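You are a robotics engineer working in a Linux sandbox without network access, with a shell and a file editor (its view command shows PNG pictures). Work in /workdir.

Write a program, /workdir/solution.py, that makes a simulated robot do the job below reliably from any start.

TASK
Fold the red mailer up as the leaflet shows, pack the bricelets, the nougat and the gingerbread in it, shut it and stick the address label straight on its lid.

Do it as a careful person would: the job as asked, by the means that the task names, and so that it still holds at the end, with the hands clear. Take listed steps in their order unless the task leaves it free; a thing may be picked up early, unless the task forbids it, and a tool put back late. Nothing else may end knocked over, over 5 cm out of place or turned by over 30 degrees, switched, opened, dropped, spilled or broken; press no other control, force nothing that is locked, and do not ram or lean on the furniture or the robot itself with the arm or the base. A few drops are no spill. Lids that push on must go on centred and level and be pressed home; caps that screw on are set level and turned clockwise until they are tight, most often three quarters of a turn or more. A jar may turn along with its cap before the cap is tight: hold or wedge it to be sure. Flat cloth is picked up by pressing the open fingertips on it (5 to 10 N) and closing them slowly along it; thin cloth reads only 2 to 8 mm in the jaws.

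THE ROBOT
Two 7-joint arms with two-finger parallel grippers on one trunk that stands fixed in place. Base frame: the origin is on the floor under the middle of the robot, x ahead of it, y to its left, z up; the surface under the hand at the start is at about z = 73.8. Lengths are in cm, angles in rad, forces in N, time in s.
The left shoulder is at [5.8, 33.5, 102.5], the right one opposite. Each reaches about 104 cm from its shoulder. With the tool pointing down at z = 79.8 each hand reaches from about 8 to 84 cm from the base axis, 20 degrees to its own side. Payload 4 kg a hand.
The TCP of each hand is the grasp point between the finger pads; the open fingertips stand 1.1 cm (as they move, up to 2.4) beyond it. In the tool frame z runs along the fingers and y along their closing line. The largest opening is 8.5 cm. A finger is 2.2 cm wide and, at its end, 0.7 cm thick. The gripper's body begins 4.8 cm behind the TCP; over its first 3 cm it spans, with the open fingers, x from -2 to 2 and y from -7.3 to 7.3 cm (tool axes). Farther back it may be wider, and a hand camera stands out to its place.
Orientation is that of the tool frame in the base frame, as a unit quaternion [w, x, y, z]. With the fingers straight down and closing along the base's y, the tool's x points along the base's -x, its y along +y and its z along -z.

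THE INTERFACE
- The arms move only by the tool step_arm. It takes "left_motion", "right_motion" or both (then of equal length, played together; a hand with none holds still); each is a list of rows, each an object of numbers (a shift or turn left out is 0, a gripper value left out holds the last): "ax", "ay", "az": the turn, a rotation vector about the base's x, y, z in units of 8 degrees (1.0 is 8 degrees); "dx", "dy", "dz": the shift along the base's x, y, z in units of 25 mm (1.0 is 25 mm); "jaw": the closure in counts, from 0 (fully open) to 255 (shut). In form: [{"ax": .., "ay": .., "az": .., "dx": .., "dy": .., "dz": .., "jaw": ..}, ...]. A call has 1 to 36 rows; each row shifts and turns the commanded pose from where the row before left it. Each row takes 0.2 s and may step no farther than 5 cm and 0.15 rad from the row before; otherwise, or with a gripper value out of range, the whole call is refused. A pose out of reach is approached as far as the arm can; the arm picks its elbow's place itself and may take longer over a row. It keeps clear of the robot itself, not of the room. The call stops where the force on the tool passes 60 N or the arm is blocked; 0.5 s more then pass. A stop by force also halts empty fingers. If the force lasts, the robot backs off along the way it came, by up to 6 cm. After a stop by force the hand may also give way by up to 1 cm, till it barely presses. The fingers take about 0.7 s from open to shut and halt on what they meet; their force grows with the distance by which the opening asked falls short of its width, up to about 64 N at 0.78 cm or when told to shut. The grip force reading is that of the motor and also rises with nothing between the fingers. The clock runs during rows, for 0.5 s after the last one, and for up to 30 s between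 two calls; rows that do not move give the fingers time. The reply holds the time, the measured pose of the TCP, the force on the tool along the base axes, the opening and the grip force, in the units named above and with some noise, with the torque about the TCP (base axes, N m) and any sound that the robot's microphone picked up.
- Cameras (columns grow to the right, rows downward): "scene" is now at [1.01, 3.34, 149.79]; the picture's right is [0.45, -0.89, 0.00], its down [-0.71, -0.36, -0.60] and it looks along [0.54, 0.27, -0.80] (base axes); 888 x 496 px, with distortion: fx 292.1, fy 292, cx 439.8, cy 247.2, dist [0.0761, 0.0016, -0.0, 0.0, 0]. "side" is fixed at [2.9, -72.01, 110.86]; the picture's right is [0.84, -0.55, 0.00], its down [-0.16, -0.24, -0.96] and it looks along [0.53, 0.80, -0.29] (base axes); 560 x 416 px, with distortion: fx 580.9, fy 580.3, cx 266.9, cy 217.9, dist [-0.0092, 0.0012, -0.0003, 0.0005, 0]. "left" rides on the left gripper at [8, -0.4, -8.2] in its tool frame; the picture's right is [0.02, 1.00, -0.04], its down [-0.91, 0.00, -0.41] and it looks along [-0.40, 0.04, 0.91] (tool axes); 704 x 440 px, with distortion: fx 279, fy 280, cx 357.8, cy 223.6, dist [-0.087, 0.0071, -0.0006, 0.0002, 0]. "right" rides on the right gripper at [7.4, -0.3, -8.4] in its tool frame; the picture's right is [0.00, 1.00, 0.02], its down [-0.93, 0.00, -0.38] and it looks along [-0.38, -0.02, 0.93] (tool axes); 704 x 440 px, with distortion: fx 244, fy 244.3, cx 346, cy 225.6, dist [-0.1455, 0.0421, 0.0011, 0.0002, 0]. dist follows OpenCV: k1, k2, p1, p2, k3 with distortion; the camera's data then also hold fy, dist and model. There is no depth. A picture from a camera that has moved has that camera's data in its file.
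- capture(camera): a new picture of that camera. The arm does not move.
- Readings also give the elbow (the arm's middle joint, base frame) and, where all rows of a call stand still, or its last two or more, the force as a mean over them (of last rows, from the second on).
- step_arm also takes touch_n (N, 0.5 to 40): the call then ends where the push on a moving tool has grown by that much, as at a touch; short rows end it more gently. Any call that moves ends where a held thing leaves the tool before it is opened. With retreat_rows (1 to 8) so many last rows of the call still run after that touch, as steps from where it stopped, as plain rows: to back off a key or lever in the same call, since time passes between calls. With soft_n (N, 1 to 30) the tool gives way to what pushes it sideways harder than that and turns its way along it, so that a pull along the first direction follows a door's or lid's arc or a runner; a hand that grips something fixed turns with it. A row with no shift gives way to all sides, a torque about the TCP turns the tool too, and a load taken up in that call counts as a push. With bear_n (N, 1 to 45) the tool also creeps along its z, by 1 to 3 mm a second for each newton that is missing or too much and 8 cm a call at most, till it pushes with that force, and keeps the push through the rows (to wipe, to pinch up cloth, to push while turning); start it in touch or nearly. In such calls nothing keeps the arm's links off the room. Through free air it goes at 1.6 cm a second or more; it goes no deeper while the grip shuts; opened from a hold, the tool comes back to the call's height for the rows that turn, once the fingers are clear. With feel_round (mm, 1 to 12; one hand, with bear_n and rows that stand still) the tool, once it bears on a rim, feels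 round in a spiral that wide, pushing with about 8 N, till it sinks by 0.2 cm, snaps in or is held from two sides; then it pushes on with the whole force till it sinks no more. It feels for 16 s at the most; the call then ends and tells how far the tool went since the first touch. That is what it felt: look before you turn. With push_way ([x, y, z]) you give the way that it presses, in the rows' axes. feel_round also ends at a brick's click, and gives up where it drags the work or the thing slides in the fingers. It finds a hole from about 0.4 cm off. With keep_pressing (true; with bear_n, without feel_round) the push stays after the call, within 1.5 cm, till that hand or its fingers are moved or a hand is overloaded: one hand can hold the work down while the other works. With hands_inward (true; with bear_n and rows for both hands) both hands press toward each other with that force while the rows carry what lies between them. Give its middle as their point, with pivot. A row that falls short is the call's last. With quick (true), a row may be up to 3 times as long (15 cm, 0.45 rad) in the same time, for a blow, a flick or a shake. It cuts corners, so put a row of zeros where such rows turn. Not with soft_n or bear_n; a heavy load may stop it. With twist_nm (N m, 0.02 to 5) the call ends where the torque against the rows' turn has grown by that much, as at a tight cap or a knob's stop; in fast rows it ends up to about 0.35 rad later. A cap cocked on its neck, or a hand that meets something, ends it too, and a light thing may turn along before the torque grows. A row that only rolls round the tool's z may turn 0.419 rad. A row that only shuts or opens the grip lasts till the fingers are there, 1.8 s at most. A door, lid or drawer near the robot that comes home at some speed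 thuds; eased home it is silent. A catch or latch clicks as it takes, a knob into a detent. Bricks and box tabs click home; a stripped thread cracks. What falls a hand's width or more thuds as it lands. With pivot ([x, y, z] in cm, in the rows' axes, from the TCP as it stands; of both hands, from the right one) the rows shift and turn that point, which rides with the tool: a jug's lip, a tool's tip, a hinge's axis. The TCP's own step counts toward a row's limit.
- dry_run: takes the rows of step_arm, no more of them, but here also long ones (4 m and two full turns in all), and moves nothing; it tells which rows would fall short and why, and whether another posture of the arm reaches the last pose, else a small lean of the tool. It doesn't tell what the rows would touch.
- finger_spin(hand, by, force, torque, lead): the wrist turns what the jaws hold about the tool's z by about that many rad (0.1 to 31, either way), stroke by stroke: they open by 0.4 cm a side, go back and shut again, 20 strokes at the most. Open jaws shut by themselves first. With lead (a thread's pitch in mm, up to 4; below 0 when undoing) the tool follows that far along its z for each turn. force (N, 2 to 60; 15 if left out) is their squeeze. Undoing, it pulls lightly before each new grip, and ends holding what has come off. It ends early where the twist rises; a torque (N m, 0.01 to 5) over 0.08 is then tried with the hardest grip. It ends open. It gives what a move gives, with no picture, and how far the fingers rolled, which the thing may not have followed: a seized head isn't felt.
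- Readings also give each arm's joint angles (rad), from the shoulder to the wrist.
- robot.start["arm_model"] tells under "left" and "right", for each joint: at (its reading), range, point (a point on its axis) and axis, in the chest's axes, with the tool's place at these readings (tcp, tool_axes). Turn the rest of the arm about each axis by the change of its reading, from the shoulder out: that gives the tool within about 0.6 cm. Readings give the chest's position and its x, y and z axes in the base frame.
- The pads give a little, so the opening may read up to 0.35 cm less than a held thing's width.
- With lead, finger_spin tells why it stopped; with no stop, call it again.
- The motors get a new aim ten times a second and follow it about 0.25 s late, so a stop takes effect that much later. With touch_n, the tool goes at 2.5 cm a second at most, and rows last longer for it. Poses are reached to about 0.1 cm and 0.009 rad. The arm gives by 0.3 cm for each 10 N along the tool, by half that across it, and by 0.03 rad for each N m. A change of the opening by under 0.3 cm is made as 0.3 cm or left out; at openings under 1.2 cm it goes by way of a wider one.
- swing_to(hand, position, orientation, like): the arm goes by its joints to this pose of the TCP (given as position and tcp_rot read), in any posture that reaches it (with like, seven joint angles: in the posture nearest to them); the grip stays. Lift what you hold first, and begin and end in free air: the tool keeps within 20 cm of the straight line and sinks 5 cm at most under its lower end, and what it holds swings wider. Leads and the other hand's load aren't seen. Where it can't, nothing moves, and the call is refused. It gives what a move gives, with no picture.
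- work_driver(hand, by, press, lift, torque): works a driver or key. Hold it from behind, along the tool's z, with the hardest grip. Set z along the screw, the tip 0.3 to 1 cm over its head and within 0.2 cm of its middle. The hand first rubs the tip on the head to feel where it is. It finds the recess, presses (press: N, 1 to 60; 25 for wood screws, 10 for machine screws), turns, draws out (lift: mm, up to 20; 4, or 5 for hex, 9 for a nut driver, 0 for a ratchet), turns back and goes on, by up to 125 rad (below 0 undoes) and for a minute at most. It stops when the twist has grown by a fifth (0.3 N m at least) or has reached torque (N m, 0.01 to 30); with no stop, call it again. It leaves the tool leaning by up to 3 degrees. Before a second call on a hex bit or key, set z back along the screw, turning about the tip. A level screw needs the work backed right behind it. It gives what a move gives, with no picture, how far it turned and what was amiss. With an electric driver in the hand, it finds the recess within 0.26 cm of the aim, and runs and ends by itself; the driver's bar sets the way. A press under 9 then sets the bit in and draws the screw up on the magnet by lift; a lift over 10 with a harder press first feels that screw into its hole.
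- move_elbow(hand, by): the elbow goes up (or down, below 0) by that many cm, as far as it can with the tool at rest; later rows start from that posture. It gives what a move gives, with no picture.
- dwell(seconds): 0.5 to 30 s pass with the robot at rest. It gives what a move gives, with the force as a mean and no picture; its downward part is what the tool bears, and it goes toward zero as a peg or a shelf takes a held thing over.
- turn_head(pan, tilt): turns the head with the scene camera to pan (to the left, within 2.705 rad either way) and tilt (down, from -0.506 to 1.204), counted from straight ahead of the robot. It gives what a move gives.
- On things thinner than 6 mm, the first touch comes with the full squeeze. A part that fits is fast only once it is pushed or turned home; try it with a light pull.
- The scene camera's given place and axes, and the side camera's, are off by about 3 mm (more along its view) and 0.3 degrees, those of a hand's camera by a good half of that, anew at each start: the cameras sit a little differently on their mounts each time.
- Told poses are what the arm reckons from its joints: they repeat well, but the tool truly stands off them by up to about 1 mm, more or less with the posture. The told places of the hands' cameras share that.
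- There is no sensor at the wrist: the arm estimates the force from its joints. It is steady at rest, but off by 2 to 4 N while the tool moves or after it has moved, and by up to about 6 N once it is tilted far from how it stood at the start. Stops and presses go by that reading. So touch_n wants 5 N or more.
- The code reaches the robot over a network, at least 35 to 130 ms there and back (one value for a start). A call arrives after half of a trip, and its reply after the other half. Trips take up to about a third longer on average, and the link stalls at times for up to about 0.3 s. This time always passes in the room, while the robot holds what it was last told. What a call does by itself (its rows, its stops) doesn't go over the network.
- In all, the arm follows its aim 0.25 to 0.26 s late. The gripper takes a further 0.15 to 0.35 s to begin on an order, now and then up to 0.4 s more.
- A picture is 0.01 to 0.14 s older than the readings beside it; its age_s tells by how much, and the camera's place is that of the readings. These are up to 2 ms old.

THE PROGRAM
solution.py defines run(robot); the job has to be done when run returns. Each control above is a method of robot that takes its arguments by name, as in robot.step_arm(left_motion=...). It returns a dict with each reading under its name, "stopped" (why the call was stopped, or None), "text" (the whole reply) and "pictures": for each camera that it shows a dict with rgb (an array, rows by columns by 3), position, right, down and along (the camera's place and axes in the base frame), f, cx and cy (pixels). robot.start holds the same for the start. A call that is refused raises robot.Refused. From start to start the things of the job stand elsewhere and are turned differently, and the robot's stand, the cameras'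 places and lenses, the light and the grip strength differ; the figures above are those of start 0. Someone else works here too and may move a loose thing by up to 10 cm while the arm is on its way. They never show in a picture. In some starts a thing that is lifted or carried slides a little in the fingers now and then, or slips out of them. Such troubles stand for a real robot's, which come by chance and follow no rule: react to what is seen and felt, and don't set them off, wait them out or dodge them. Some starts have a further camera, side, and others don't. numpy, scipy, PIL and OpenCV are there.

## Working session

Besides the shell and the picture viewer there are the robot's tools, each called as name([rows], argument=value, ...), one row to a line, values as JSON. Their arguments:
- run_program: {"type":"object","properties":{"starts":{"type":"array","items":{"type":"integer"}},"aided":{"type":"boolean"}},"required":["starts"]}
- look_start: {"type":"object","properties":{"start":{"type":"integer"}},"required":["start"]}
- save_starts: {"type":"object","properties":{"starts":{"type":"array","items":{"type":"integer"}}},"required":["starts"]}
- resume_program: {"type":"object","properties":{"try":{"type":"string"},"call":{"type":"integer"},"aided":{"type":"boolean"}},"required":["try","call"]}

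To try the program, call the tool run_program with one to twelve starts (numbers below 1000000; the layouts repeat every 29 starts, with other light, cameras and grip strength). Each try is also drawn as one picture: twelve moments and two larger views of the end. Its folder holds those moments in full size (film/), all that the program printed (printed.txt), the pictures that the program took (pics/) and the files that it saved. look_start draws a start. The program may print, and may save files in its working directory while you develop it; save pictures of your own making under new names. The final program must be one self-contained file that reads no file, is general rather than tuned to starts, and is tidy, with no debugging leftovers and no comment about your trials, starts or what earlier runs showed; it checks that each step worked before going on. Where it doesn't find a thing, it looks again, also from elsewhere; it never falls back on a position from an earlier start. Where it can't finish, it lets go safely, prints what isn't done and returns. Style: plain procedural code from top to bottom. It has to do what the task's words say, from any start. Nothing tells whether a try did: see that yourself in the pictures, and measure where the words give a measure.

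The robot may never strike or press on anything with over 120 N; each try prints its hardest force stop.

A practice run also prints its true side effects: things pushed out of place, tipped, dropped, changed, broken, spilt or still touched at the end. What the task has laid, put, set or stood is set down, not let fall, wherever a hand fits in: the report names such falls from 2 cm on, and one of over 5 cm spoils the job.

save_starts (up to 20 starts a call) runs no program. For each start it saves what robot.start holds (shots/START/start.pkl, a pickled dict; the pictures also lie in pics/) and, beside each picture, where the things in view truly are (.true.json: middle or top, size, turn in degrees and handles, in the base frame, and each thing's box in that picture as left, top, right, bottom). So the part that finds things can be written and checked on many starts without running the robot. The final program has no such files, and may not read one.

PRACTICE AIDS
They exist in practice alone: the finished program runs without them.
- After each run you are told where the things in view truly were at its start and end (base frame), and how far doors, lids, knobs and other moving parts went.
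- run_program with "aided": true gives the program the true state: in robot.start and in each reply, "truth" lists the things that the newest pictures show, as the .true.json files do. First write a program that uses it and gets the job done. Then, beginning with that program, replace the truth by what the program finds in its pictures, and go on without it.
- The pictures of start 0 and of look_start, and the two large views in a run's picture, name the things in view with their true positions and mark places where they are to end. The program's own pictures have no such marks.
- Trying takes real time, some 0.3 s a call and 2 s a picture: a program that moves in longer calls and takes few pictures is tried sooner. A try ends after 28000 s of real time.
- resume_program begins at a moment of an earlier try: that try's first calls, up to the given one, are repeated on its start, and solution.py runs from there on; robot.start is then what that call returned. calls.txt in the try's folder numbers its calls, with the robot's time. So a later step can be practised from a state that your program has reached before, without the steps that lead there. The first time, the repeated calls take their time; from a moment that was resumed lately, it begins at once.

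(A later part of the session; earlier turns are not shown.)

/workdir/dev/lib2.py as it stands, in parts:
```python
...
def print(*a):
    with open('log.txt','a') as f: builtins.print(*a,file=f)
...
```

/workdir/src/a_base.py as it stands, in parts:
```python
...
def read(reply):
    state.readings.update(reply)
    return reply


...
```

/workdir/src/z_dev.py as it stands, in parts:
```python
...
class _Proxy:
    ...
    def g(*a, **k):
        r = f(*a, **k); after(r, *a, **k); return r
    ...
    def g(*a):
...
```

```bash
cd /workdir && cat dev/lg; W=230 dev/lg 050 6 5 | tail -42; echo; W=230 dev/lg 050 6 6 | tail -32
```

```text
#!/bin/bash
# dev/lg RUN START STEPFROM [pattern] : log from that step on
f=$(ls -d /workdir/runs/*$1_start$2)/log.txt
sed -n "/^STEP $3 /,\$p" $f | grep -v '^  \|^$\|Traceback\|let_go' | grep -E "${4:-.}" | sed -E 's/\[[-0-9., ]{40,}\]//g; s/ t0 / /; s/-0([ )])/0\1/g' | cut -c1-${W:-165}
#370 peel_label:1353 L(0.1 3.0 8.9) g8.53/0.0 F(0 -2 0) | (34.7 -13.9 -7.4) -7 lbe=35 lfe=36 liw=5 llw=40 lwt=84 rlw=97 row=90 rwt=82
=label x=67.14 y=35.18 z=82.43 yaw=-60.3 length=9.9 width=7.40 fit=1.00 | err (0.2 -0.1 0.0) -0.3 [10.0, 9.1, 0.0] t0
#372 peel_label:1357 L(-8.0 -6.0 12.0) g2.03/0.1 F(0 0 0) | (34.7 -13.9 -7.4) -7 liw=5 llw=40 lwt=84 rbe=90 rfe=90 riw=97 rlw=97 row=90 rwt=82
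#373 peel_label:1363 L(-8.4 -5.2 8.0) g2.03/0.0 F(-1 -1 -1) | (23.4 -29.6 -7.4) -37 lbe=35 lfe=36 liw=5 llw=40 lwt=84 rlw=97 row=90 rwt=82
#374 peel_label:1364 L(-7.6 -4.8 -0.1) g2.03/0.0 F(-3 0 -1) | (23.4 -29.6 -7.4) -37 lbe=35 lfe=36 liw=5 llw=40 lwt=84 rlw=97 row=90 rwt=82
#375 peel_label:1365 L(-2.7 -3.0 0.1) g2.03/0.0 F(-2 -1 -2) | (23.4 -29.6 -7.4) -37 lbe=35 lfe=36 liw=5 llw=40 lwt=84 rlw=97 row=90 rwt=82
#376 peel_label:1366 L(-2.8 -3.0 0.1) g0.03/66.7 F(-2 -1 -2) | (23.4 -29.6 -7.4) -37 lbe=35 lfe=36 liw=5 llw=40 lwt=84 rlw=97 row=90 rwt=82
#377 peel_label:1368 L(-1.4 -1.1 9.1) g0.03/67.0 F(-1 0 -2) | (23.4 -29.6 -7.4) -37 lbe=35 lfe=36 liw=5 llw=40 lwt=84 rlw=97 row=90 rwt=82
#378 take_label:1389 L(-4.5 -2.3 9.3) g0.03/66.9 F(-2 0 -2) R(0.6 2.0 17.8) g8.47/0.0 F(1 -1 0) | (-2.1 1.1 -7.3) 0 bw=91 fw=83 lbe=35 lfe=36 liw=5 llw=40 lid=91 rlw=97 rwt=82 tf=89
#379 take_label:1389 L(-2.7 -3.0 9.4) g0.03/66.8 F(0 0 -2) R(-1.0 2.1 17.4) g8.47/0.0 F(0 0 -1) | (-2.1 1.1 -7.3) 0 bw=91 fw=83 lfe=36 llw=40 lid=91 rfe=90 riw=97 rlw=97 rwt=82 tf=89
#380 take_label:1391 L(-2.8 -3.0 9.4) g0.03/66.7 F(0 0 -2) | (-2.1 1.1 -7.3) 0 bw=91 fw=83 lbe=35 lfe=36 llw=40 lid=91 rfe=90 rlw=97 rwt=82 tf=89
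#381 take_label:1392 L(-2.8 -3.0 9.4) g0.03/66.9 F(0 0 -2) R(-1.0 2.1 17.4) g8.47/0.1 F(0 0 -1) | (-2.1 1.1 -7.3) 0 bw=91 fw=83 lbe=35 lfe=36 llw=40 lid=91 rfe=90 rlw=97 rwt=82 tf=89
=label x=51.18 y=-1.60 z=90.98 yaw=-100.0 front=88.1 back=89.4 lid=90.0 tuck=90.0 front ear-1=90.0 back ear-1=90.0 wing-1=99.4 outer-1=90.0 top-1=82.0 inner-1=98.0 front ear1=90.0 back ear1=90.0 wing1=95.0 outer1=90.0 top1=82.0 in
STEP 14 lay_label () call 383 t 709.8  
#384 lay_label:1407 L(-0.9 -2.4 6.5) g0.03/66.9 F(-1 -1 -2) R(8.1 3.1 13.0) g8.47/0.0 F(-1 0 -1) | (-2.2 0.7 -7.3) -3 bw=91 fw=83 lfe=36 llw=40 lid=91 rfe=90 riw=97 rlw=97 rwt=82 tf=89
#385 lay_label:1408 L(-2.5 -2.9 1.8) g0.03/67.0 F(-1 0 -1) | (-2.2 0.7 -7.3) -3 bw=91 fw=84 lfe=36 llw=41 lid=91 rfe=90 riw=97 rlw=97 rwt=82 tf=89
#386 lay_label:1409 R(1.5 1.3 2.6) g3.57/0.0 F(0 0 0) | (-2.2 0.7 -7.3) -3 bw=91 fw=84 llw=41 lid=91 rbe=90 riw=97 rlw=97 row=90 rwt=82 tf=89
#387 lay_label:1410 R(1.5 1.3 0.3) g3.60/1.6 F(1 -3 10) | (-2.2 0.7 -7.3) -3 bw=91 fw=84 lid=91 rbe=90 rfe=90 riw=97 rlw=97 row=90 rwt=82 tf=88
#388 lay_label:1411 L(-2.6 -2.9 1.7) g0.03/67.2 F(-1 1 -4) R(1.5 1.3 0.3) g3.57/1.9 F(1 -3 10) | (-2.2 0.7 -7.3) -3 bw=91 fw=84 lid=91 rbe=90 rfe=90 riw=97 rlw=97 row=90 rwt=82 tf=88
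#389 lay_label:1412 L(-2.5 -2.9 2.3) g1.48/0.1 F(-1 -1 -1) | (-2.2 0.7 -7.3) -3 bw=91 fw=84 lid=91 rbe=90 rfe=90 riw=97 rlw=97 row=90 rwt=82 tf=88
#390 lay_label:1413 L(-6.2 -4.2 2.3) g1.48/0.1 F(-1 -1 -1) | (-2.2 0.7 -7.3) -3 bw=91 fw=84 lfe=36 lid=91 rbe=90 rfe=90 riw=97 rlw=97 row=90 rwt=82
#391 lay_label:1414 L(-15.2 -3.1 7.4) g1.48/0.0 F(-1 0 -2) | (-2.2 0.7 -7.3) -3 bw=91 fw=84 lid=91 rbe=90 rfe=90 riw=97 rlw=97 row=90 rwt=82 tf=88
#392 lay_label:1418 R(0.1 1.0 -0.1) g4.47/0.9 F(0 0 6) | (-2.2 0.7 -7.3) -3 bw=91 fw=84 lid=91 rbe=90 rfe=90 riw=97 rlw=97 row=90 rwt=82 tf=88
#393 lay_label:1418 R(-1.9 0.9 -0.0) g4.47/0.5 F(-1 -1 5) | (-2.2 0.7 -7.3) -3 bw=91 fw=84 lid=91 rbe=90 rfe=90 riw=97 rlw=97 row=90 rwt=82 tf=88
#394 lay_label:1418 R(-4.0 1.0 -0.1) g4.47/0.7 F(0 -2 5) | (-2.2 0.7 -7.3) -3 bw=91 fw=84 lbe=35 lfe=36 llw=41 lid=91 riw=97 rlw=97 rwt=82 tf=88
#395 lay_label:1418 R(2.1 0.9 -0.0) g4.47/0.6 F(0 -1 5) | (-2.2 0.7 -7.3) -3 bw=91 fw=84 lid=91 rbe=90 rfe=90 riw=97 rlw=97 row=90 rwt=82 tf=88
#396 lay_label:1418 R(4.0 0.9 -0.0) g4.47/0.2 F(0 -1 5) | (-2.2 0.7 -7.3) -3 bw=91 fw=84 lid=91 rbe=90 rfe=90 riw=97 rlw=97 row=90 rwt=82 tf=88
#397 lay_label:1418 R(0.0 1.0 -0.1) g7.28/1.8 F(1 -1 5) | (-2.2 0.7 -7.3) -3 bw=91 fw=84 lid=91 rbe=90 rfe=90 riw=97 rlw=97 row=90 rwt=82 tf=88
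#398 lay_label:1418 R(-2.0 1.0 -0.1) g7.28/2.1 F(-1 -1 5) | (-2.2 0.7 -7.3) -3 bw=91 fw=84 lid=91 rbe=90 rfe=90 riw=97 rlw=97 row=90 rwt=82 tf=88
#399 lay_label:1418 R(-4.0 1.0 -0.1) g7.28/1.6 F(0 0 5) | (-2.2 0.7 -7.3) -3 bw=91 fw=84 lbe=35 lfe=36 llw=41 lid=91 riw=97 rlw=97 rwt=82 tf=88
#400 lay_label:1418 R(2.1 1.0 -0.0) g7.28/1.8 F(0 0 5) | (-2.2 0.7 -7.3) -3 bw=91 fw=84 lid=91 rbe=90 rfe=90 riw=97 rlw=97 row=90 rwt=82 tf=88
#401 lay_label:1418 R(4.0 1.0 -0.0) g7.28/2.2 F(0 -1 6) | (-2.2 0.7 -7.3) -3 bw=91 fw=84 lid=91 rbe=90 rfe=90 riw=97 rlw=97 row=90 rwt=82 tf=88
#402 lay_label:1418 R(0.0 0.9 -0.1) g1.57/0.1 F(1 -1 5) | (-2.2 0.6 -7.3) -3 bw=91 fw=84 lid=91 rbe=90 rfe=90 riw=97 rlw=97 row=90 rwt=82 tf=88
#403 lay_label:1418 R(-2.0 0.9 -0.1) g1.57/0.0 F(1 -3 6) | (-2.2 0.6 -7.3) -3 bw=91 fw=84 lid=91 rbe=90 rfe=90 riw=97 rlw=97 row=90 rwt=82 tf=88
#404 lay_label:1418 R(-4.0 0.9 -0.1) g1.57/0.0 F(0 -1 6) | (-2.2 0.6 -7.3) -3 bw=91 fw=84 lbe=35 lfe=36 llw=41 lid=91 riw=97 rlw=97 rwt=82 tf=88
#405 lay_label:1418 R(2.1 0.9 -0.1) g1.57/0.0 F(1 -2 6) | (-2.2 0.6 -7.3) -3 bw=91 fw=84 lid=91 rbe=90 rfe=90 riw=97 rlw=97 row=90 rwt=82 tf=88
#406 lay_label:1418 R(4.0 0.9 -0.1) g1.57/0.1 F(0 0 5) | (-2.2 0.6 -7.3) -3 bw=91 fw=84 lid=91 rbe=90 rfe=90 riw=97 rlw=97 row=90 rwt=82 tf=88
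#407 lay_label:1419 R(-2.0 3.9 15.0) g8.53/0.1 F(-1 -1 -1) | (-2.2 0.6 -7.3) -3 fw=84 lbe=35 lfe=36 liw=5 llw=42 lwt=84 lid=91 rwt=82 tf=88
=box x=53.64 y=7.09 yaw=-98.1 fit=0.64 | (6.9 0.2 0.1) 1 fw=84 lbe=35 lfe=36 liw=5 llw=42 lwt=84 lid=91 rwt=82 tf=88
=label x=52.02 y=-1.74 z=82.26 yaw=-95.7 front=88.1 back=89.4 lid=90.0 tuck=90.0 front ear-1=90.0 back ear-1=90.0 wing-1=99.4 outer-1=90.0 top-1=82.0 inner-1=98.0 front ear1=90.0 back ear1=90.0 wing1=95.0 outer1=90.0 top1=82.0 inn
#411 swing_home:226 L(-22.1 -6.8 29.6) g1.48/0.1 F(0 -2 0) | (6.9 0.2 0.1) 1 bw=91 fw=84 llw=42 lid=91 rbe=90 riw=97 rlw=97 row=90 rwt=82 tf=88
#412 swing_home:226 R(37.2 1.7 30.9) g8.53/0.1 F(0 0 0) | (6.9 0.2 0.1) 1 lbe=35 lfe=36 liw=5 llw=42 lwt=84 rfe=90 riw=97 rlw=97 row=90 rwt=82

#380 take_label:1391 L(-2.8 -3.0 9.4) g0.03/66.7 F(0 0 -2) | (-2.1 1.1 -7.3) 0 bw=91 fw=83 lbe=35 lfe=36 llw=40 lid=91 rfe=90 rlw=97 rwt=82 tf=89
#381 take_label:1392 L(-2.8 -3.0 9.4) g0.03/66.9 F(0 0 -2) R(-1.0 2.1 17.4) g8.47/0.1 F(0 0 -1) | (-2.1 1.1 -7.3) 0 bw=91 fw=83 lbe=35 lfe=36 llw=40 lid=91 rfe=90 rlw=97 rwt=82 tf=89
=label x=51.18 y=-1.60 z=90.98 yaw=-100.0 front=88.1 back=89.4 lid=90.0 tuck=90.0 front ear-1=90.0 back ear-1=90.0 wing-1=99.4 outer-1=90.0 top-1=82.0 inner-1=98.0 front ear1=90.0 back ear1=90.0 wing1=95.0 outer1=90.0 top1=82.0 in
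STEP 14 lay_label () call 383 t 709.8  
#384 lay_label:1407 L(-0.9 -2.4 6.5) g0.03/66.9 F(-1 -1 -2) R(8.1 3.1 13.0) g8.47/0.0 F(-1 0 -1) | (-2.2 0.7 -7.3) -3 bw=91 fw=83 lfe=36 llw=40 lid=91 rfe=90 riw=97 rlw=97 rwt=82 tf=89
#385 lay_label:1408 L(-2.5 -2.9 1.8) g0.03/67.0 F(-1 0 -1) | (-2.2 0.7 -7.3) -3 bw=91 fw=84 lfe=36 llw=41 lid=91 rfe=90 riw=97 rlw=97 rwt=82 tf=89
#386 lay_label:1409 R(1.5 1.3 2.6) g3.57/0.0 F(0 0 0) | (-2.2 0.7 -7.3) -3 bw=91 fw=84 llw=41 lid=91 rbe=90 riw=97 rlw=97 row=90 rwt=82 tf=89
#387 lay_label:1410 R(1.5 1.3 0.3) g3.60/1.6 F(1 -3 10) | (-2.2 0.7 -7.3) -3 bw=91 fw=84 lid=91 rbe=90 rfe=90 riw=97 rlw=97 row=90 rwt=82 tf=88
#388 lay_label:1411 L(-2.6 -2.9 1.7) g0.03/67.2 F(-1 1 -4) R(1.5 1.3 0.3) g3.57/1.9 F(1 -3 10) | (-2.2 0.7 -7.3) -3 bw=91 fw=84 lid=91 rbe=90 rfe=90 riw=97 rlw=97 row=90 rwt=82 tf=88
#389 lay_label:1412 L(-2.5 -2.9 2.3) g1.48/0.1 F(-1 -1 -1) | (-2.2 0.7 -7.3) -3 bw=91 fw=84 lid=91 rbe=90 rfe=90 riw=97 rlw=97 row=90 rwt=82 tf=88
#390 lay_label:1413 L(-6.2 -4.2 2.3) g1.48/0.1 F(-1 -1 -1) | (-2.2 0.7 -7.3) -3 bw=91 fw=84 lfe=36 lid=91 rbe=90 rfe=90 riw=97 rlw=97 row=90 rwt=82
#391 lay_label:1414 L(-15.2 -3.1 7.4) g1.48/0.0 F(-1 0 -2) | (-2.2 0.7 -7.3) -3 bw=91 fw=84 lid=91 rbe=90 rfe=90 riw=97 rlw=97 row=90 rwt=82 tf=88
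#392 lay_label:1418 R(0.1 1.0 -0.1) g4.47/0.9 F(0 0 6) | (-2.2 0.7 -7.3) -3 bw=91 fw=84 lid=91 rbe=90 rfe=90 riw=97 rlw=97 row=90 rwt=82 tf=88
#393 lay_label:1418 R(-1.9 0.9 -0.0) g4.47/0.5 F(-1 -1 5) | (-2.2 0.7 -7.3) -3 bw=91 fw=84 lid=91 rbe=90 rfe=90 riw=97 rlw=97 row=90 rwt=82 tf=88
#394 lay_label:1418 R(-4.0 1.0 -0.1) g4.47/0.7 F(0 -2 5) | (-2.2 0.7 -7.3) -3 bw=91 fw=84 lbe=35 lfe=36 llw=41 lid=91 riw=97 rlw=97 rwt=82 tf=88
#395 lay_label:1418 R(2.1 0.9 -0.0) g4.47/0.6 F(0 -1 5) | (-2.2 0.7 -7.3) -3 bw=91 fw=84 lid=91 rbe=90 rfe=90 riw=97 rlw=97 row=90 rwt=82 tf=88
#396 lay_label:1418 R(4.0 0.9 -0.0) g4.47/0.2 F(0 -1 5) | (-2.2 0.7 -7.3) -3 bw=91 fw=84 lid=91 rbe=90 rfe=90 riw=97 rlw=97 row=90 rwt=82 tf=88
#397 lay_label:1418 R(0.0 1.0 -0.1) g7.28/1.8 F(1 -1 5) | (-2.2 0.7 -7.3) -3 bw=91 fw=84 lid=91 rbe=90 rfe=90 riw=97 rlw=97 row=90 rwt=82 tf=88
#398 lay_label:1418 R(-2.0 1.0 -0.1) g7.28/2.1 F(-1 -1 5) | (-2.2 0.7 -7.3) -3 bw=91 fw=84 lid=91 rbe=90 rfe=90 riw=97 rlw=97 row=90 rwt=82 tf=88
#399 lay_label:1418 R(-4.0 1.0 -0.1) g7.28/1.6 F(0 0 5) | (-2.2 0.7 -7.3) -3 bw=91 fw=84 lbe=35 lfe=36 llw=41 lid=91 riw=97 rlw=97 rwt=82 tf=88
#400 lay_label:1418 R(2.1 1.0 -0.0) g7.28/1.8 F(0 0 5) | (-2.2 0.7 -7.3) -3 bw=91 fw=84 lid=91 rbe=90 rfe=90 riw=97 rlw=97 row=90 rwt=82 tf=88
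#401 lay_label:1418 R(4.0 1.0 -0.0) g7.28/2.2 F(0 -1 6) | (-2.2 0.7 -7.3) -3 bw=91 fw=84 lid=91 rbe=90 rfe=90 riw=97 rlw=97 row=90 rwt=82 tf=88
#402 lay_label:1418 R(0.0 0.9 -0.1) g1.57/0.1 F(1 -1 5) | (-2.2 0.6 -7.3) -3 bw=91 fw=84 lid=91 rbe=90 rfe=90 riw=97 rlw=97 row=90 rwt=82 tf=88
#403 lay_label:1418 R(-2.0 0.9 -0.1) g1.57/0.0 F(1 -3 6) | (-2.2 0.6 -7.3) -3 bw=91 fw=84 lid=91 rbe=90 rfe=90 riw=97 rlw=97 row=90 rwt=82 tf=88
#404 lay_label:1418 R(-4.0 0.9 -0.1) g1.57/0.0 F(0 -1 6) | (-2.2 0.6 -7.3) -3 bw=91 fw=84 lbe=35 lfe=36 llw=41 lid=91 riw=97 rlw=97 rwt=82 tf=88
#405 lay_label:1418 R(2.1 0.9 -0.1) g1.57/0.0 F(1 -2 6) | (-2.2 0.6 -7.3) -3 bw=91 fw=84 lid=91 rbe=90 rfe=90 riw=97 rlw=97 row=90 rwt=82 tf=88
#406 lay_label:1418 R(4.0 0.9 -0.1) g1.57/0.1 F(0 0 5) | (-2.2 0.6 -7.3) -3 bw=91 fw=84 lid=91 rbe=90 rfe=90 riw=97 rlw=97 row=90 rwt=82 tf=88
#407 lay_label:1419 R(-2.0 3.9 15.0) g8.53/0.1 F(-1 -1 -1) | (-2.2 0.6 -7.3) -3 fw=84 lbe=35 lfe=36 liw=5 llw=42 lwt=84 lid=91 rwt=82 tf=88
=box x=53.64 y=7.09 yaw=-98.1 fit=0.64 | (6.9 0.2 0.1) 1 fw=84 lbe=35 lfe=36 liw=5 llw=42 lwt=84 lid=91 rwt=82 tf=88
=label x=52.02 y=-1.74 z=82.26 yaw=-95.7 front=88.1 back=89.4 lid=90.0 tuck=90.0 front ear-1=90.0 back ear-1=90.0 wing-1=99.4 outer-1=90.0 top-1=82.0 inner-1=98.0 front ear1=90.0 back ear1=90.0 wing1=95.0 outer1=90.0 top1=82.0 inn
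#411 swing_home:226 L(-22.1 -6.8 29.6) g1.48/0.1 F(0 -2 0) | (6.9 0.2 0.1) 1 bw=91 fw=84 llw=42 lid=91 rbe=90 riw=97 rlw=97 row=90 rwt=82 tf=88
#412 swing_home:226 R(37.2 1.7 30.9) g8.53/0.1 F(0 0 0) | (6.9 0.2 0.1) 1 lbe=35 lfe=36 liw=5 llw=42 lwt=84 rfe=90 riw=97 rlw=97 row=90 rwt=82
```

```bash
cd /workdir && cat > dev/lg <<'EOF'
#!/bin/bash
# dev/lg RUN START STEP [pattern] : log of that step (ALL=1: from that step on)
f=$(ls -d /workdir/runs/*$1_start$2)/log.txt
if [ -n "$ALL" ]; then e='$'; else e="/^STEP $(($3+1)) /"; fi
sed -n "/^STEP $3 /,${e}p" $f | grep -v '^  \|^$\|Traceback\|let_go' | grep -E "${4:-.}" | sed -E 's/\[[-0-9., ]{40,}\]//g; s/ t0 / /; s/-0([ )])/0\1/g' | cut -c1-${W:-165}
EOF
grep -n "^STEP [567] " runs/050_start6/log.txt | cut -c1-60; for s in 5 6; do W=200 dev/lg 050 6 $s 'roll_in|=box|!|raise_flap'; done
```

```text
105:STEP 5 first_side () call 105 t 196.2 [-0.258, 0.977, -1
146:STEP 6 second_side () call 149 t 280.9 [-0.335, 0.649, -
193:STEP 7 pack ('bricelets',) call 201 t 377.6 [-0.627, 0.5
=box x=54.51 y=0.38 yaw=-89.9 back=78.6 lid=-2.9 tuck=5.6 fit=0.88 | (-0.0 0.1 0.1) 0 bw=77 fw=90 lfe=79 rbe=-16
=box x=54.49 y=0.37 yaw=-89.9 back=91.2 lid=0.6 tuck=0.4 fit=0.92 | (-0.0 0.1 0.1) 0 bw=91 fw=90 rbe=-16
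#123 raise_flap:1121 L(-24.9 -1.5 12.5) g0.00/58.0 F(-1 1 0) R(6.1 -5.8 6.4) g0.20/68.0 F(-1 0 -1) | (0.4 0.0 3.3) 0 t12 bw=89 fw=90 rbe=-16 row=2 rwt=6
#124 raise_flap:1122 L(-24.8 -1.5 4.5) g0.00/58.0 F(-2 -1 -2) | (0.4 0.1 3.2) 0 t12 bw=89 fw=90 rbe=-16 row=2 rwt=6
#125 raise_flap:1123 L(-23.4 -1.5 4.5) g0.00/58.0 F(-1 0 0) | (0.4 0.1 3.2) 0 t12 bw=89 fw=90 rbe=-16 row=2 rwt=6
#126 raise_flap:1125 L(-21.0 -1.5 6.0) g0.00/58.1 F(-3 -1 0) R(5.0 -7.2 4.1) g0.20/68.4 F(-1 0 1) | (0.1 0.1 0.1) 0 fw=70 lbe=86 lfe=79 liw=11 low=26 lwt=11
#127 raise_flap:1127 L(-10.0 -1.5 11.6) g0.00/57.8 F(0 2 -1) | (0.1 0.1 0.1) 0 fw=70 lbe=89 lfe=88 liw=6 low=85 lwt=7
#128 raise_flap:1128 R(5.1 -5.7 4.4) g0.20/68.3 F(0 -2 6) | (0.2 0.2 0.1) 0 bw=86 fw=90 lbe=89 lfe=89 liw=5 low=85 lwt=5
=box x=54.52 y=0.19 yaw=-90.0 outer-1=90.1 fit=0.80 | (-0.1 0.2 0.1) 0 bw=86 fw=90 lbe=89 lfe=89 liw=5 low=86 lwt=5
#131 roll_in:1148 L(-13.6 -1.6 10.8) g6.79/0.0 F(-2 1 -1) | (-0.1 0.1 0.1) 0 bw=86 fw=90 lbe=89 lfe=89 liw=4 low=86 lwt=4
#132 roll_in:1149 L(-7.5 -1.5 6.4) g6.79/0.2 F(-3 0 0) | (-0.1 0.2 0.1) 0 bw=86 fw=90 lbe=90 lfe=90 liw=13 low=90 lwt=74
#133 roll_in:1150 L(-7.5 -1.5 4.5) g4.03/0.4 F(-1 -1 1) | (-0.1 0.1 0.1) 0 bw=86 fw=90 lbe=90 lfe=90 liw=25 low=90 lwt=104
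#134 roll_in:1151 L(-8.4 -1.6 4.2) g2.09/1.2 F(0 -2 1) | (-0.1 0.1 0.1) 1 bw=86 fw=90 lbe=90 lfe=90 liw=50 low=90 lwt=103
#135 roll_in:1153 L(-8.7 -1.5 3.7) g1.57/4.1 F(1 -2 0) | (-0.2 -0.0 0.1) 1 bw=86 fw=90 lbe=90 lfe=90 liw=64 low=90 lwt=101
#136 roll_in:1154 L(-8.9 -1.5 3.7) g1.36/58.9 F(4 -1 0) | (-0.2 -0.0 0.1) 1 bw=86 fw=90 lbe=90 lfe=90 liw=77 low=89 lwt=91
#137 roll_in:1156 L(-8.9 -1.5 3.8) g1.36/57.5 F(4 -1 0) R(4.8 -5.8 4.5) g0.20/68.2 F(-3 -1 5) | (-0.2 -0.0 0.1) 1 bw=86 fw=90 lbe=90 lfe=90 liw=78 low=89 lwt=91
#138 roll_in:1156 L(-8.9 -1.5 3.8) g1.36/56.1 F(4 -1 0) R(4.8 -5.8 4.5) g0.20/68.7 F(-3 -1 5) | (-0.3 -0.0 0.1) 1 bw=86 fw=90 lbe=90 lfe=90 liw=79 low=89 lwt=90
#139 roll_in:1156 L(-8.9 -1.5 3.8) g1.33/55.7 F(3 -1 0) R(4.8 -5.8 4.5) g0.20/68.3 F(-3 -1 5) | (-0.3 -0.0 0.1) 1 bw=86 fw=90 lbe=90 lfe=90 liw=80 low=89 lwt=89
#140 roll_in:1156 L(-8.9 -1.5 3.8) g1.33/55.2 F(3 -1 0) R(4.8 -5.8 4.5) g0.20/68.2 F(-3 -1 5) | (-0.3 -0.0 0.1) 1 bw=86 fw=90 lbe=90 lfe=90 liw=80 low=89 lwt=89
#141 roll_in:1156 L(-8.9 -1.5 3.8) g1.33/54.1 F(3 -1 0) R(4.8 -5.8 4.5) g0.20/68.1 F(-3 -1 5) | (-0.3 -0.0 0.1) 1 bw=86 fw=90 lbe=90 lfe=90 liw=81 low=89 lwt=88
#142 roll_in:1159 L(-9.2 -1.5 3.7) g1.97/0.6 F(0 -2 0) | (-0.2 -0.0 0.1) 1 bw=86 fw=90 lbe=90 lfe=90 liw=81 low=89 lwt=88
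#143 roll_in:1153 L(-8.8 -1.5 3.5) g1.48/0.4 F(0 0 1) | (-0.2 0.1 0.1) 1 bw=86 fw=90 lbe=90 lfe=90 liw=77 low=89 lwt=91
#144 roll_in:1154 L(-9.0 -1.5 3.6) g1.13/74.4 F(1 -1 1) | (-0.2 -0.0 0.1) 1 bw=86 fw=90 lbe=90 lfe=90 liw=95 low=90 lwt=79
#145 roll_in:1156 L(-9.0 -1.5 3.6) g0.99/74.2 F(1 0 1) R(4.9 -5.8 4.4) g0.20/68.3 F(-2 0 5) | (-0.2 -0.0 0.1) 1 bw=86 fw=90 lbe=90 lfe=90 liw=98 low=90 lwt=77
#146 roll_in:1159 L(-9.2 -1.5 3.5) g3.04/0.0 F(-1 -1 0) | (-0.2 -0.0 0.1) 0 bw=86 fw=90 lbe=90 lfe=90 liw=98 low=90 lwt=76
#147 roll_in:1162 L(-22.0 -5.0 14.0) g4.03/0.1 F(-2 0 -1) | (-0.1 0.1 0.1) 0 bw=86 fw=90 lfe=90 liw=98 rbe=-16
=box x=54.35 y=0.42 yaw=-89.4 back=86.7 lid=-0.7 tuck=0.5 outer-1=89.7 fit=0.93 | (0.1 0.2 0.1) -1 bw=86 fw=90 lfe=90 liw=98 rbe=-16
=box x=54.28 y=0.34 yaw=-89.3 back=87.3 lid=-1.7 tuck=1.3 front=82.6 fit=0.87 | (0.1 0.2 0.1) 0 lbe=90 lfe=90 liw=98 low=90 lwt=76
=box x=54.10 y=0.08 yaw=-88.8 back=87.1 lid=-1.4 tuck=0.3 fit=0.92 | (-0.2 0.2 0.1) 0 bw=86 fw=90 lbe=90 lfe=90 liw=98 low=90 lwt=76
=box x=54.13 y=0.11 yaw=-88.4 back=83.6 lid=0.2 tuck=-0.3 fit=0.95 | (-0.2 0.2 0.1) -1 bw=83 fw=90 lbe=90 lfe=90 liw=96 low=90 lwt=78
=box x=54.17 y=0.15 yaw=-88.6 back=92.2 lid=-1.0 tuck=1.1 fit=0.96 | (-0.1 0.1 0.1) 0 bw=91 fw=90 lbe=90 lfe=89 liw=74 low=88 lwt=69
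#177 raise_flap:1121 L(-6.4 -5.7 5.2) g0.20/67.7 F(-1 0 1) R(24.8 -1.4 12.4) g0.00/59.6 F(-1 0 -1) | (-0.3 0.0 2.4) 0 t14 bw=91 fw=90 lbe=90 lfe=89 liw=74 low=88 lwt=70
#178 raise_flap:1122 R(24.9 -1.5 4.4) g0.00/60.4 F(-1 -1 -1) | (-0.3 0.0 2.4) 0 t14 bw=91 fw=90 lbe=90 lfe=90 liw=74 low=88 lwt=70
#179 raise_flap:1123 R(23.2 -1.5 4.4) g0.00/60.5 F(1 0 -1) | (-0.3 0.0 2.4) 0 t14 bw=91 fw=90 lbe=90 lfe=90 liw=74 low=88 lwt=70
#180 raise_flap:1125 L(-5.3 -5.5 4.4) g0.20/68.5 F(-2 -2 2) R(21.1 -1.5 6.0) g0.00/60.0 F(1 0 -1) | (-0.1 0.2 0.1) 0 bw=90 fw=90 lbe=90 lfe=89 liw=74 low=88 lwt=70 riw=15 row=16 rwt=24
#181 raise_flap:1127 R(10.0 -1.5 11.7) g0.00/60.2 F(0 0 -1) | (-0.1 0.2 0.1) 0 fw=90 lbe=89 lfe=89 liw=74 low=88 lwt=70 riw=10 row=68 rwt=36
#182 raise_flap:1128 L(-5.3 -5.6 4.3) g0.20/68.4 F(-1 0 2) | (-0.1 0.2 0.1) 0 fw=90 lbe=89 lfe=89 liw=74 low=88 lwt=70 riw=9 row=70 rwt=34
=box x=54.28 y=-0.04 yaw=-87.1 outer1=81.2 fit=0.63 | (-0.3 0.1 0.1) -2 fw=90 lbe=89 lfe=89 liw=74 low=88 lwt=70 riw=9 row=70 rwt=34
#185 roll_in:1148 R(13.6 -1.5 10.8) g6.84/0.0 F(-2 0 0) | (-0.3 0.0 0.1) -2 fw=90 lbe=89 lfe=89 liw=74 low=88 lwt=70 riw=5 row=73 rwt=26
#186 roll_in:1149 R(7.5 -1.5 6.5) g6.84/0.7 F(-1 0 0) | (-0.3 0.0 0.1) -2 fw=90 lfe=89 liw=74 low=88 lwt=70 rbe=90 rfe=90 riw=12 row=90 rwt=73
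#187 roll_in:1150 R(7.5 -1.5 4.5) g4.15/1.3 F(-3 1 0) | (-0.2 0.0 0.1) -2 fw=90 lfe=89 liw=74 low=88 lwt=70 rbe=90 rfe=90 riw=26 row=90 rwt=104
#188 roll_in:1151 R(8.4 -1.4 4.3) g2.09/0.6 F(-4 0 -2) | (-0.1 0.0 0.2) -2 fw=90 lfe=89 liw=74 low=88 lwt=70 rbe=90 rfe=90 riw=55 row=90 rwt=103
#189 roll_in:1153 R(8.5 -1.5 3.8) g1.59/3.3 F(-5 0 2) | (-0.1 -0.1 0.1) -2 fw=90 lfe=89 liw=74 low=88 lwt=70 rbe=90 rfe=90 riw=65 row=90 rwt=101
#190 roll_in:1154 R(8.8 -1.4 3.9) g0.93/39.2 F(-4 1 6) | (-0.1 0.0 0.2) -2 t1 fw=91 lfe=90 liw=74 low=88 lwt=70 rbe=90 rfe=90 riw=101 row=90 rwt=75
#191 roll_in:1156 L(-5.5 -5.7 4.3) g0.20/68.6 F(1 -3 5) R(8.9 -1.4 3.9) g0.67/52.2 F(-5 0 6) | (-0.2 0.0 0.2) -2 t1 fw=91 lfe=90 liw=74 low=88 lwt=70 rbe=90 rfe=90 riw=107 row=90 rwt=73
#192 roll_in:1159 R(9.1 -1.4 3.8) g2.99/0.1 F(-1 0 -1) | (-0.2 -0.1 0.1) -2 fw=90 lfe=90 liw=74 low=88 lwt=70 rbe=90 rfe=90 riw=98 row=90 rwt=82
#193 roll_in:1162 R(22.0 -5.0 13.9) g4.00/0.1 F(-1 -1 0) | (-0.3 0.0 0.1) -2 bw=88 fw=90 lbe=89 lfe=90 liw=74 low=88 lwt=70
=box x=54.08 y=0.06 yaw=-89.4 back=89.8 lid=-2.7 tuck=2.7 outer1=89.9 fit=1.00 | (-0.2 0.2 0.1) 0 bw=88 fw=90 lbe=89 lfe=90 liw=74 low=88 lwt=70
=box x=54.88 y=1.17 yaw=-97.5 back=89.4 lid=-3.0 tuck=2.4 front=81.7 fit=0.79 | (-0.2 0.4 0.1) 0 lbe=86 lfe=82 liw=54 low=51 lwt=54 row=90 rwt=82
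```

```bash
cd /workdir && cat > dev/lock.py <<'EOF'
import glob,re,sys
for f in sorted(glob.glob('runs/0*/log.txt')):
    if int(f[5:8])<int(sys.argv[1]): continue
    L=open(f).read().split('\n'); cur=[]
    for l in L+['']:
        if ' roll_in:' in l: cur.append(l)
        elif cur and not l.startswith('!'):
            s=cur[0].split()[2][0]; p=s.lower(); out=[]
            for c in cur[4:]:
                m=re.search(s+r'\(\S+ \S+ (\S+)\) g(\S+)/(\S+)',c); t=re.search(p+r'wt=(\d+)',c); i=re.search(p+r'iw=(\d+)',c)
                if float(m[3])>20: out.append(f"{m[2]}"+(f"[{t[1]}+{i[1]}]" if t and i and float(m[2])<1.25 else '')); F=m[3]
                elif float(m[2])>1.9 and t and i and float(m[1])<6: out.append(f"F{F} => {t[1]}+{i[1]} |")
            print(f[5:-8],s,' '.join(out)); cur=[]
EOF
python3 dev/lock.py 36 | cut -c1-200
```

```text
036_start0 L 0.65[50+128] 0.65[52+126] F39 => 41+110 |
041_start0 L 0.65[77+103] F63.2 => 81+98 |
041_start0 R 0.65[74+106] 0.65[74+106] F63.9 => 80+99 |
043_start0 L 0.68[78+103] 0.65[78+103] F63.4 => 80+99 |
043_start0 R 0.65[74+107] 0.65[74+107] F63.5 => 81+98 |
043_start1 L 1.32 1.32 F33.8 => 93+64 | 0.68[77+103] 0.68[77+103] F27.4 => 83+96 |
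043_start1 R 0.72[73+107] 0.68[73+107] F27.5 => 82+98 |
043_start11 R 1.36 1.32 F40.4 => 93+63 | 0.64[76+104] 0.64[76+104] F36.1 => 81+98 |
043_start11 L 1.36 1.32 F49.6 => 94+65 | 1.36 1.36 F31.3 => 83+96 |
043_start3 L 1.24[91+77] 1.24[91+78] F67.1 => 91+66 | 0.88[75+102] 0.85[75+102] F60.1 => 83+96 |
043_start4 R 1.27 1.27 F56.9 => 89+80 | 0.65[78+103] 0.65[78+103] F34.7 => 82+98 |
043_start4 L 1.32 1.27 F56.4 => 91+77 | 0.65[73+107] 0.65[73+107] F56.7 => 81+99 |
050_start2 R 1.41 1.36 1.36 1.31 1.31 1.31 F72.5 => 85+86 | 0.64[77+103] 0.64[77+103] F97.7 => 81+98 |
050_start2 L 1.41 1.36 1.36 1.31 1.31 1.31 F73.2 => 88+82 | 0.64[72+108] 0.64[72+108] F97.8 => 79+101 |
050_start5 L 0.65[78+103] F44.3 => 82+98 |
050_start5 R 0.67[72+108] 0.67[73+107] F28.7 => 80+99 |
050_start6 L 1.36 1.36 1.36 1.33 1.33 1.33 F54.1 => 88+81 | 1.13[79+95] 0.99[77+98] F74.2 => 76+98 |
050_start6 R 0.93[75+101] 0.67[73+107] F52.2 => 82+98 |
050_start7 L 0.63[74+106] 0.63[74+106] F53.8 => 80+99 |
050_start7 R 0.66[78+102] 0.66[78+102] F54.1 => 83+96 |
050_start8 R F54.1 => 94+61 | 1.18[81+91] 1.06[80+93] 1.06[79+94] 1.06[79+95] 1.03[78+96] 1.03[78+97] F79.0 => 77+98 | 0.65[72+108] 0.65[72+108] F78.6 => 73+106 |
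050_start8 L 1.33 1.29 1.29 1.29 1.29 1.25 F70.8 => 82+90 | 0.72[73+106] 0.65[74+107] F78.5 => 80+100 |
050_start9 R 1.37 1.37 1.37 1.33 1.33 1.33 F51.5 => 88+81 | 0.63[75+106] 0.63[75+106] F46.2 => 80+99 |
050_start9 L 1.44 1.41 1.41 1.37 1.37 1.33 F48.5 => 87+80 | 0.63[77+104] 0.63[77+104] F65.1 => 81+98 |
```

```bash
cd /workdir && W=190 dev/lg 050 2 7 'pack|=box|!|=bri'; W=190 dev/lg 050 2 8 'pack|=box|!' ; ls runs/050_start2 runs/050_start2/film | head -40
```

```text
STEP 7 pack ('bricelets',) call 236 t 452.2  
=bricelets x=52.40 y=-49.35 z=76.50 length=12.4 width=5.09 yaw=0.8 fit=1.00 | err (-0.1 0.0 0.7) -0.2 [12.5, 5.2, 1.7] t0
=bricelets x=52.41 y=-49.33 z=76.50 length=12.4 width=5.06 yaw=0.7 fit=1.00 | err (-0.1 0.1 0.7) -0.3 [12.5, 5.2, 1.7] t0
=bricelets x=52.40 y=-49.92 z=76.50 length=12.4 width=5.03 yaw=0.2 fit=0.83 | err (-0.2 -0.0 0.7) -0.8 [12.5, 5.2, 1.7] t0
=bricelets x=52.35 y=-48.71 z=76.50 length=12.4 width=5.04 yaw=0.1 fit=0.84 | err (-0.2 0.1 0.7) -0.9 [12.5, 5.2, 1.7] t0
#252 pack:881 R(27.0 -2.0 3.5) g5.15/2.7 F(1 -1 0) | (-0.1 0.2 0.1) 0 bw=90 fw=90 rbe=90 rfe=90 riw=96 row=90 rwt=83
=box x=53.14 y=-4.03 yaw=-90.0 back=91.7 lid=-1.3 tuck=2.0 fit=1.00 | (-0.1 0.2 0.1) 0 bw=90 fw=90 rbe=90 rfe=90 riw=96 row=90 rwt=83
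#254 pack:885 R(18.0 -1.9 9.5) g5.15/2.8 F(1 -1 0) | (-0.1 0.2 0.1) 0 bw=90 fw=90 rbe=90 rfe=90 riw=96 row=90 rwt=83
#255 pack:885 R(-0.0 -2.0 9.5) g5.15/2.0 F(0 -1 1) | (-0.1 0.2 0.1) 0 bw=90 fw=90 lfe=90 liw=100 lwt=80 rfe=90 riw=96 row=90 rwt=83
#256 pack:885 R(0.0 -0.4 7.0) g5.15/2.5 F(3 -1 0) | (-0.1 0.2 0.1) 0 bw=90 fw=90 liw=100 low=90 lwt=80 rfe=90 riw=96 row=90 rwt=83
#257 pack:887 R(-0.0 0.1 3.2) g5.15/3.1 F(0 0 2) | (-0.0 0.2 0.1) 0 bw=90 fw=91 lfe=90 liw=99 low=90 lwt=80 rfe=90 riw=96 row=90 rwt=84
!STOP stopped in row 2 (right hand): the force on the tool changed by as much as was asked; the commanded 
#258 pack:888 R(-0.0 0.1 3.4) g6.05/0.0 F(-1 0 0) | (-0.0 0.2 0.1) 0 bw=90 fw=91 lfe=90 liw=99 low=90 lwt=80 rfe=90 riw=96 row=90 rwt=84
#259 pack:891 R(0.1 -2.1 12.0) g6.05/0.1 F(-1 0 0) | (-0.0 0.2 0.1) 0 bw=90 fw=91 lfe=90 liw=99 lwt=80 rfe=90 riw=96 rwt=84
#260 pack:892 R(6.0 -2.0 12.1) g8.51/0.0 F(-3 0 0) | (-0.0 0.2 0.1) 0 bw=90 fw=91 rbe=90 rfe=90 riw=96 row=90 rwt=84
=bricelets x=53.24 y=-3.95 z=77.00 yaw=-90.2 length=12.2 width=5.10 fit=1.00 | err (-0.1 -0.1 1.0) -0.2 [12.5, 5.2, 1.7] t0
#262 pack:894 R(26.0 -2.0 12.0) g8.51/0.0 F(-1 -1 1) | (-0.0 0.2 0.1) 0 fw=91 rbe=90 rfe=90 riw=96 row=90 rwt=84
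STEP 8 pack ('nougat',) call 262 t 486.6  
STEP 8 pack ('nougat',) call 262 t 486.6  
#276 pack:881 R(27.1 -2.1 3.5) g3.76/9.5 F(2 -2 0) | (-0.0 0.2 0.1) 0 bw=90 fw=91 rbe=90 rfe=90 riw=96 row=90 rwt=84
=box x=53.15 y=-4.02 yaw=-90.0 back=90.7 lid=-3.8 tuck=2.7 fit=1.00 | (-0.0 0.1 0.1) 0 bw=90 fw=91 rbe=90 rfe=90 riw=96 row=90 rwt=84
#278 pack:885 R(18.0 -2.0 9.6) g3.76/9.5 F(-1 -1 -1) | (-0.0 0.1 0.1) 0 bw=90 fw=91 rbe=90 rfe=90 riw=96 row=90 rwt=84
#279 pack:885 R(0.1 -1.9 9.5) g3.76/9.8 F(-2 -1 0) | (-0.0 0.1 0.1) 0 bw=90 fw=91 lfe=90 liw=99 lwt=80 rfe=90 riw=96 row=90 rwt=84
#280 pack:885 R(0.0 -0.3 7.0) g3.76/9.5 F(1 -1 0) | (-0.0 0.1 0.1) 0 bw=90 fw=91 liw=99 low=90 lwt=80 rfe=90 riw=96 row=90 rwt=84
#281 pack:887 R(-0.0 0.2 2.7) g3.76/9.6 F(0 0 1) | (-0.0 0.1 0.1) 0 bw=90 fw=91 lfe=90 liw=99 low=90 lwt=80 rfe=90 riw=96 row=90 rwt=84
#282 pack:888 R(-0.1 0.2 2.8) g4.51/0.1 F(1 0 1) | (-0.0 0.1 0.1) 0 bw=90 fw=84 lbe=90 lfe=90 liw=99 low=90 lwt=80 riw=96 row=90 rwt=84
#283 pack:891 R(0.0 -2.0 12.0) g4.51/0.1 F(-1 -2 0) | (-0.0 0.1 0.1) 0 bw=90 fw=84 lfe=90 liw=99 lwt=80 rfe=90 riw=96 rwt=84
#284 pack:892 R(6.0 -2.0 12.0) g8.51/0.2 F(-1 -1 0) | (-0.0 0.1 0.1) 0 bw=90 fw=84 rbe=90 rfe=90 riw=96 row=90 rwt=84
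#286 pack:894 R(26.0 -2.0 12.0) g8.51/0.1 F(-2 0 1) | (-0.0 0.1 0.1) 0 fw=84 rbe=90 rfe=90 riw=96 row=90 rwt=84
STEP 9 pack ('gingerbread',) call 286 t 517.5  
runs/050_start2:
calls.txt
film
film.png
joints.txt
log.txt
pics
printed.txt
solution.py
spheres.pkl
state0.pkl
state1.pkl
state10.pkl
state11.pkl
state12.pkl
state13.pkl
state14.pkl
state2.pkl
state3.pkl
state4.pkl
state5.pkl
state6.pkl
state7.pkl
state8.pkl
state9.pkl

runs/050_start2/film:
00_0s.png
01_41s.png
02_102s.png
03_189s.png
04_307s.png
05_370s.png
06_452s.png
07_549s.png
08_631s.png
09_707s.png
10_750s.png
11_793s.png
```

```bash
cd /workdir && W=150 dev/lg 050 2 9 'pack|=box|!' | tail -7; for s in 10 11 12; do W=170 dev/lg 050 2 $s '=box|!|shut_lid'; done; W=120 dev/lg 050 2 13 '=box|!|=label';  W=120 dev/lg 050 2 14 '=box|!|=label|1410|1419'; cat src/c_find.py | head -50
```

```text
#303 pack:885 R(0.0 -1.9 9.4) g5.89/9.0 F(1 0 1) | (-0.0 0.2 0.1) 0 bw=90 fw=84 lfe=90 liw=99 lwt=80 rfe=90 riw=96 row=90 rwt=84
#304 pack:885 R(-0.0 -0.3 7.0) g5.89/9.3 F(1 -1 0) | (-0.0 0.2 0.1) 0 bw=90 fw=84 liw=99 low=90 lwt=80 rfe=90 riw=96 row=90 rwt=84
#305 pack:887 R(0.0 0.3 4.3) g5.89/9.4 F(0 0 1) | (-0.0 0.2 0.1) 0 bw=90 fw=84 liw=99 low=90 lwt=80 rfe=90 riw=96 row=90 rwt=84
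#306 pack:888 R(0.0 0.3 4.5) g6.53/0.0 F(0 0 2) | (-0.1 0.2 0.1) 0 bw=89 fw=84 liw=99 low=90 lwt=80 rfe=90 riw=96 row=90 rwt=84
#307 pack:891 R(-0.0 -2.0 12.0) g6.53/0.1 F(0 0 0) | (-0.1 0.2 0.1) 0 bw=89 fw=84 lfe=90 liw=99 lwt=80 rfe=90 riw=96 rwt=84
#308 pack:892 R(6.0 -2.1 12.0) g8.51/0.0 F(-2 0 1) | (-0.1 0.2 0.1) 0 bw=89 fw=84 rbe=90 rfe=90 riw=96 row=90 rwt=84
#310 pack:894 R(26.0 -1.9 12.0) g8.51/0.0 F(-1 1 1) | (-0.1 0.2 0.1) 0 bw=89 fw=84 rbe=90 rfe=90 riw=96 row=90 rwt=84
=box x=53.24 y=-3.94 yaw=-90.3 back=89.5 lid=-2.7 tuck=1.6 wing-1=1.4 fit=0.93 | (-0.0 0.1 0.1) 0 lbe=90 lfe=90 liw=99 low=90 lwt=80 rwt=84
=box x=53.62 y=-3.91 yaw=-91.5 back=86.8 lid=0.7 tuck=3.4 wing-1=95.2 fit=0.93 | (-0.0 0.1 0.1) 1 lbe=90 lfe=90 liw=98 llw=97 low=90 lwt=81 rwt=84 tf=2
=box x=53.79 y=-3.99 yaw=-91.4 back=86.5 lid=0.9 tuck=0.9 wing1=2.2 fit=0.91 | (-0.2 0.1 0.1) 0 llw=97 lwt=81 rbe=90 rfe=90 riw=96 row=90 rwt=84
=box x=53.99 y=-3.92 yaw=-91.5 back=86.1 lid=2.1 tuck=2.1 wing1=100.0 fit=0.92 | (-0.1 0.0 0.1) 0 llw=97 lwt=81 rbe=90 rfe=90 riw=96 rlw=99 row=90 rwt=84 tf=2
=box x=54.03 y=-3.86 yaw=-91.9 back=83.2 lid=-0.0 tuck=53.2 fit=0.92 | (-0.1 -0.0 0.1) 0 lbe=90 liw=98 llw=97 low=90 lwt=81 rbe=90 rlw=98 row=90 rwt=83
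STEP 12 shut_lid () call 352 t 630.8  
STEP 12 shut_lid () call 352 t 630.8  
#364 shut_lid:1328 L(-24.1 1.0 12.0) g8.51/0.1 F(1 -1 1) R(24.0 1.1 12.0) g8.35/0.0 F(-1 1 1) | (-0.1 -0.0 0.1) 0 lbe=90 liw=98 llw=97 low=90 lwt=81 rbe=90 riw=96 row=90 
=box x=54.04 y=-3.86 yaw=-92.0 front=85.8 back=90.9 lid=90.3 tuck=83.4 fit=0.99 | (-0.1 -0.0 0.1) 0 lbe=90 liw=98 llw=97 low=90 lwt=81 rbe=90 riw=96 row=90 rwt=83
=box x=54.06 y=-3.90 yaw=-92.1 fit=0.99 | (-0.1 -0.1 0.1) 0 lfe=90 lwt=81 lid=91 rbe=90 rfe=90 riw=96 rlw=98 row=90 rwt=
=label x=46.30 y=33.47 z=82.40 yaw=-98.0 length=9.9 width=7.40 fit=1.00 | err (0.1 -0.2 -0.0) -0.0 [10.0, 9.1, 0.0] t0
=label x=46.25 y=33.63 z=82.40 yaw=-98.1 length=9.9 width=7.40 fit=1.00 | err (0.1 0.0 -0.0) -0.1 [10.0, 9.1, 0.0] t0
=label x=52.63 y=-5.93 z=90.94 yaw=-95.4 front=85.8 back=90.9 lid=90.3 tuck=83.4 front ear-1=90.0 back ear-1=90.0 wing-1
=label x=53.07 y=-5.94 z=90.94 yaw=-91.4 front=85.8 back=90.9 lid=90.3 tuck=83.4 front ear-1=90.0 back ear-1=90.0 wing-1
#395 lay_label:1410 R(1.4 1.5 -0.0) g3.52/0.5 F(-1 0 7) | (-1.9 0.1 -7.2) 3 bw=90 fw=84 lwt=82 lid=92 rbe=90 riw=94 rlw=
!TEXT heard: click, click
#415 lay_label:1419 R(-2.0 4.0 15.0) g8.51/0.1 F(-2 0 0) | (-6.1 -1.8 -7.2) 7 fw=86 lbe=90 lfe=90 liw=97 llw=96 low=90 l
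=box x=52.13 y=0.21 yaw=-82.9 fit=0.71 | (-0.1 -0.2 0.1) 1 fw=86 lbe=90 lfe=90 liw=97 llw=96 low=90 lwt=83 lid=95 rwt=89
=label x=52.07 y=-1.97 z=82.22 yaw=-91.1 front=85.8 back=90.9 lid=90.3 tuck=83.4 front ear-1=90.0 back ear-1=90.0 wing-1
# ---------------------------------------------------------------- finding things

CARTONS = {"bricelets": (12.5, 5.2), "nougat": (11.5, 4.0), "gingerbread": (10.0, 5.5)}
COLOURS = {"nougat": green, "gingerbread": blue}
CARTON_HEIGHT = 1.6
FEEDER_HEIGHT = 7.5
BAND = 1.7


def local(place, points):
    """Base-frame points in a place's own frame."""
    return (np.asarray(points) - placed(place, (0, 0, 0))) @ turn(UP, place["yaw"])


def on_table(points):
    """Whether points lie over the table's free part, in front of the leaflet."""
    points = local(state.edge, points)
    return (abs(points[..., 0]) < 54) & (points[..., 1] > 0) & (points[..., 1] < 44 + 6 * (abs(points[..., 0]) > 28))


def paleness(view, points):
    """How much brighter than the table round it each grid point is."""
    _, g, b = channels(view)
    bright = seen_at(view, (g + b) / 2, points)
    usable = on_table(points) & (bright > 0) & (seen_at(view, red(view), points) < -0.5)
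    weight = usable.astype(np.float32)
    for _ in range(3):
        table = cv2.GaussianBlur(bright * weight, (0, 0), 16) / (cv2.GaussianBlur(weight, (0, 0), 16) + 1e-6) + 1
        weight = (usable & (abs(bright / table - 1) < 0.2)).astype(np.float32)
    return np.where(usable, bright / table - 1, 0)


def find_blank(view):
    points = level(state.table)
    spot = densest(points, np.maximum(seen_at(view, red(view), points), 0), 9)
    guesses = [{**spot, "x": spot["x"] + 5 * sin(yaw), "y": spot["y"] - 5 * cos(yaw), "yaw": yaw, **dict.fromkeys(PANELS, 0)}
               for yaw in range(-270, 90, 15)]
    spread = {"x": 3, "y": 3, "yaw": 10}
    return match_outline([view], red, mailer, match_area([view], red, mailer, guesses, spread, 40), {**spread, "z": 1})


def find_edge(view, blank):
    """The table's front edge: the first long line before the mailer where the picture turns darker."""
    depths = span(8, 30, 0.25)
    grid = np.stack(np.meshgrid(-depths, span(-50, 50, 1), [0]), -1)[:, :, 0][..., [1, 0, 2]]
    image = sum(channels(view)) * (red(view) < -0.3)
    yaws = span(-105, -75, 0.5)
    falls = []
    for yaw in yaws:
        bright = seen_at(view, image, placed({**blank, "yaw": yaw}, grid))
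```

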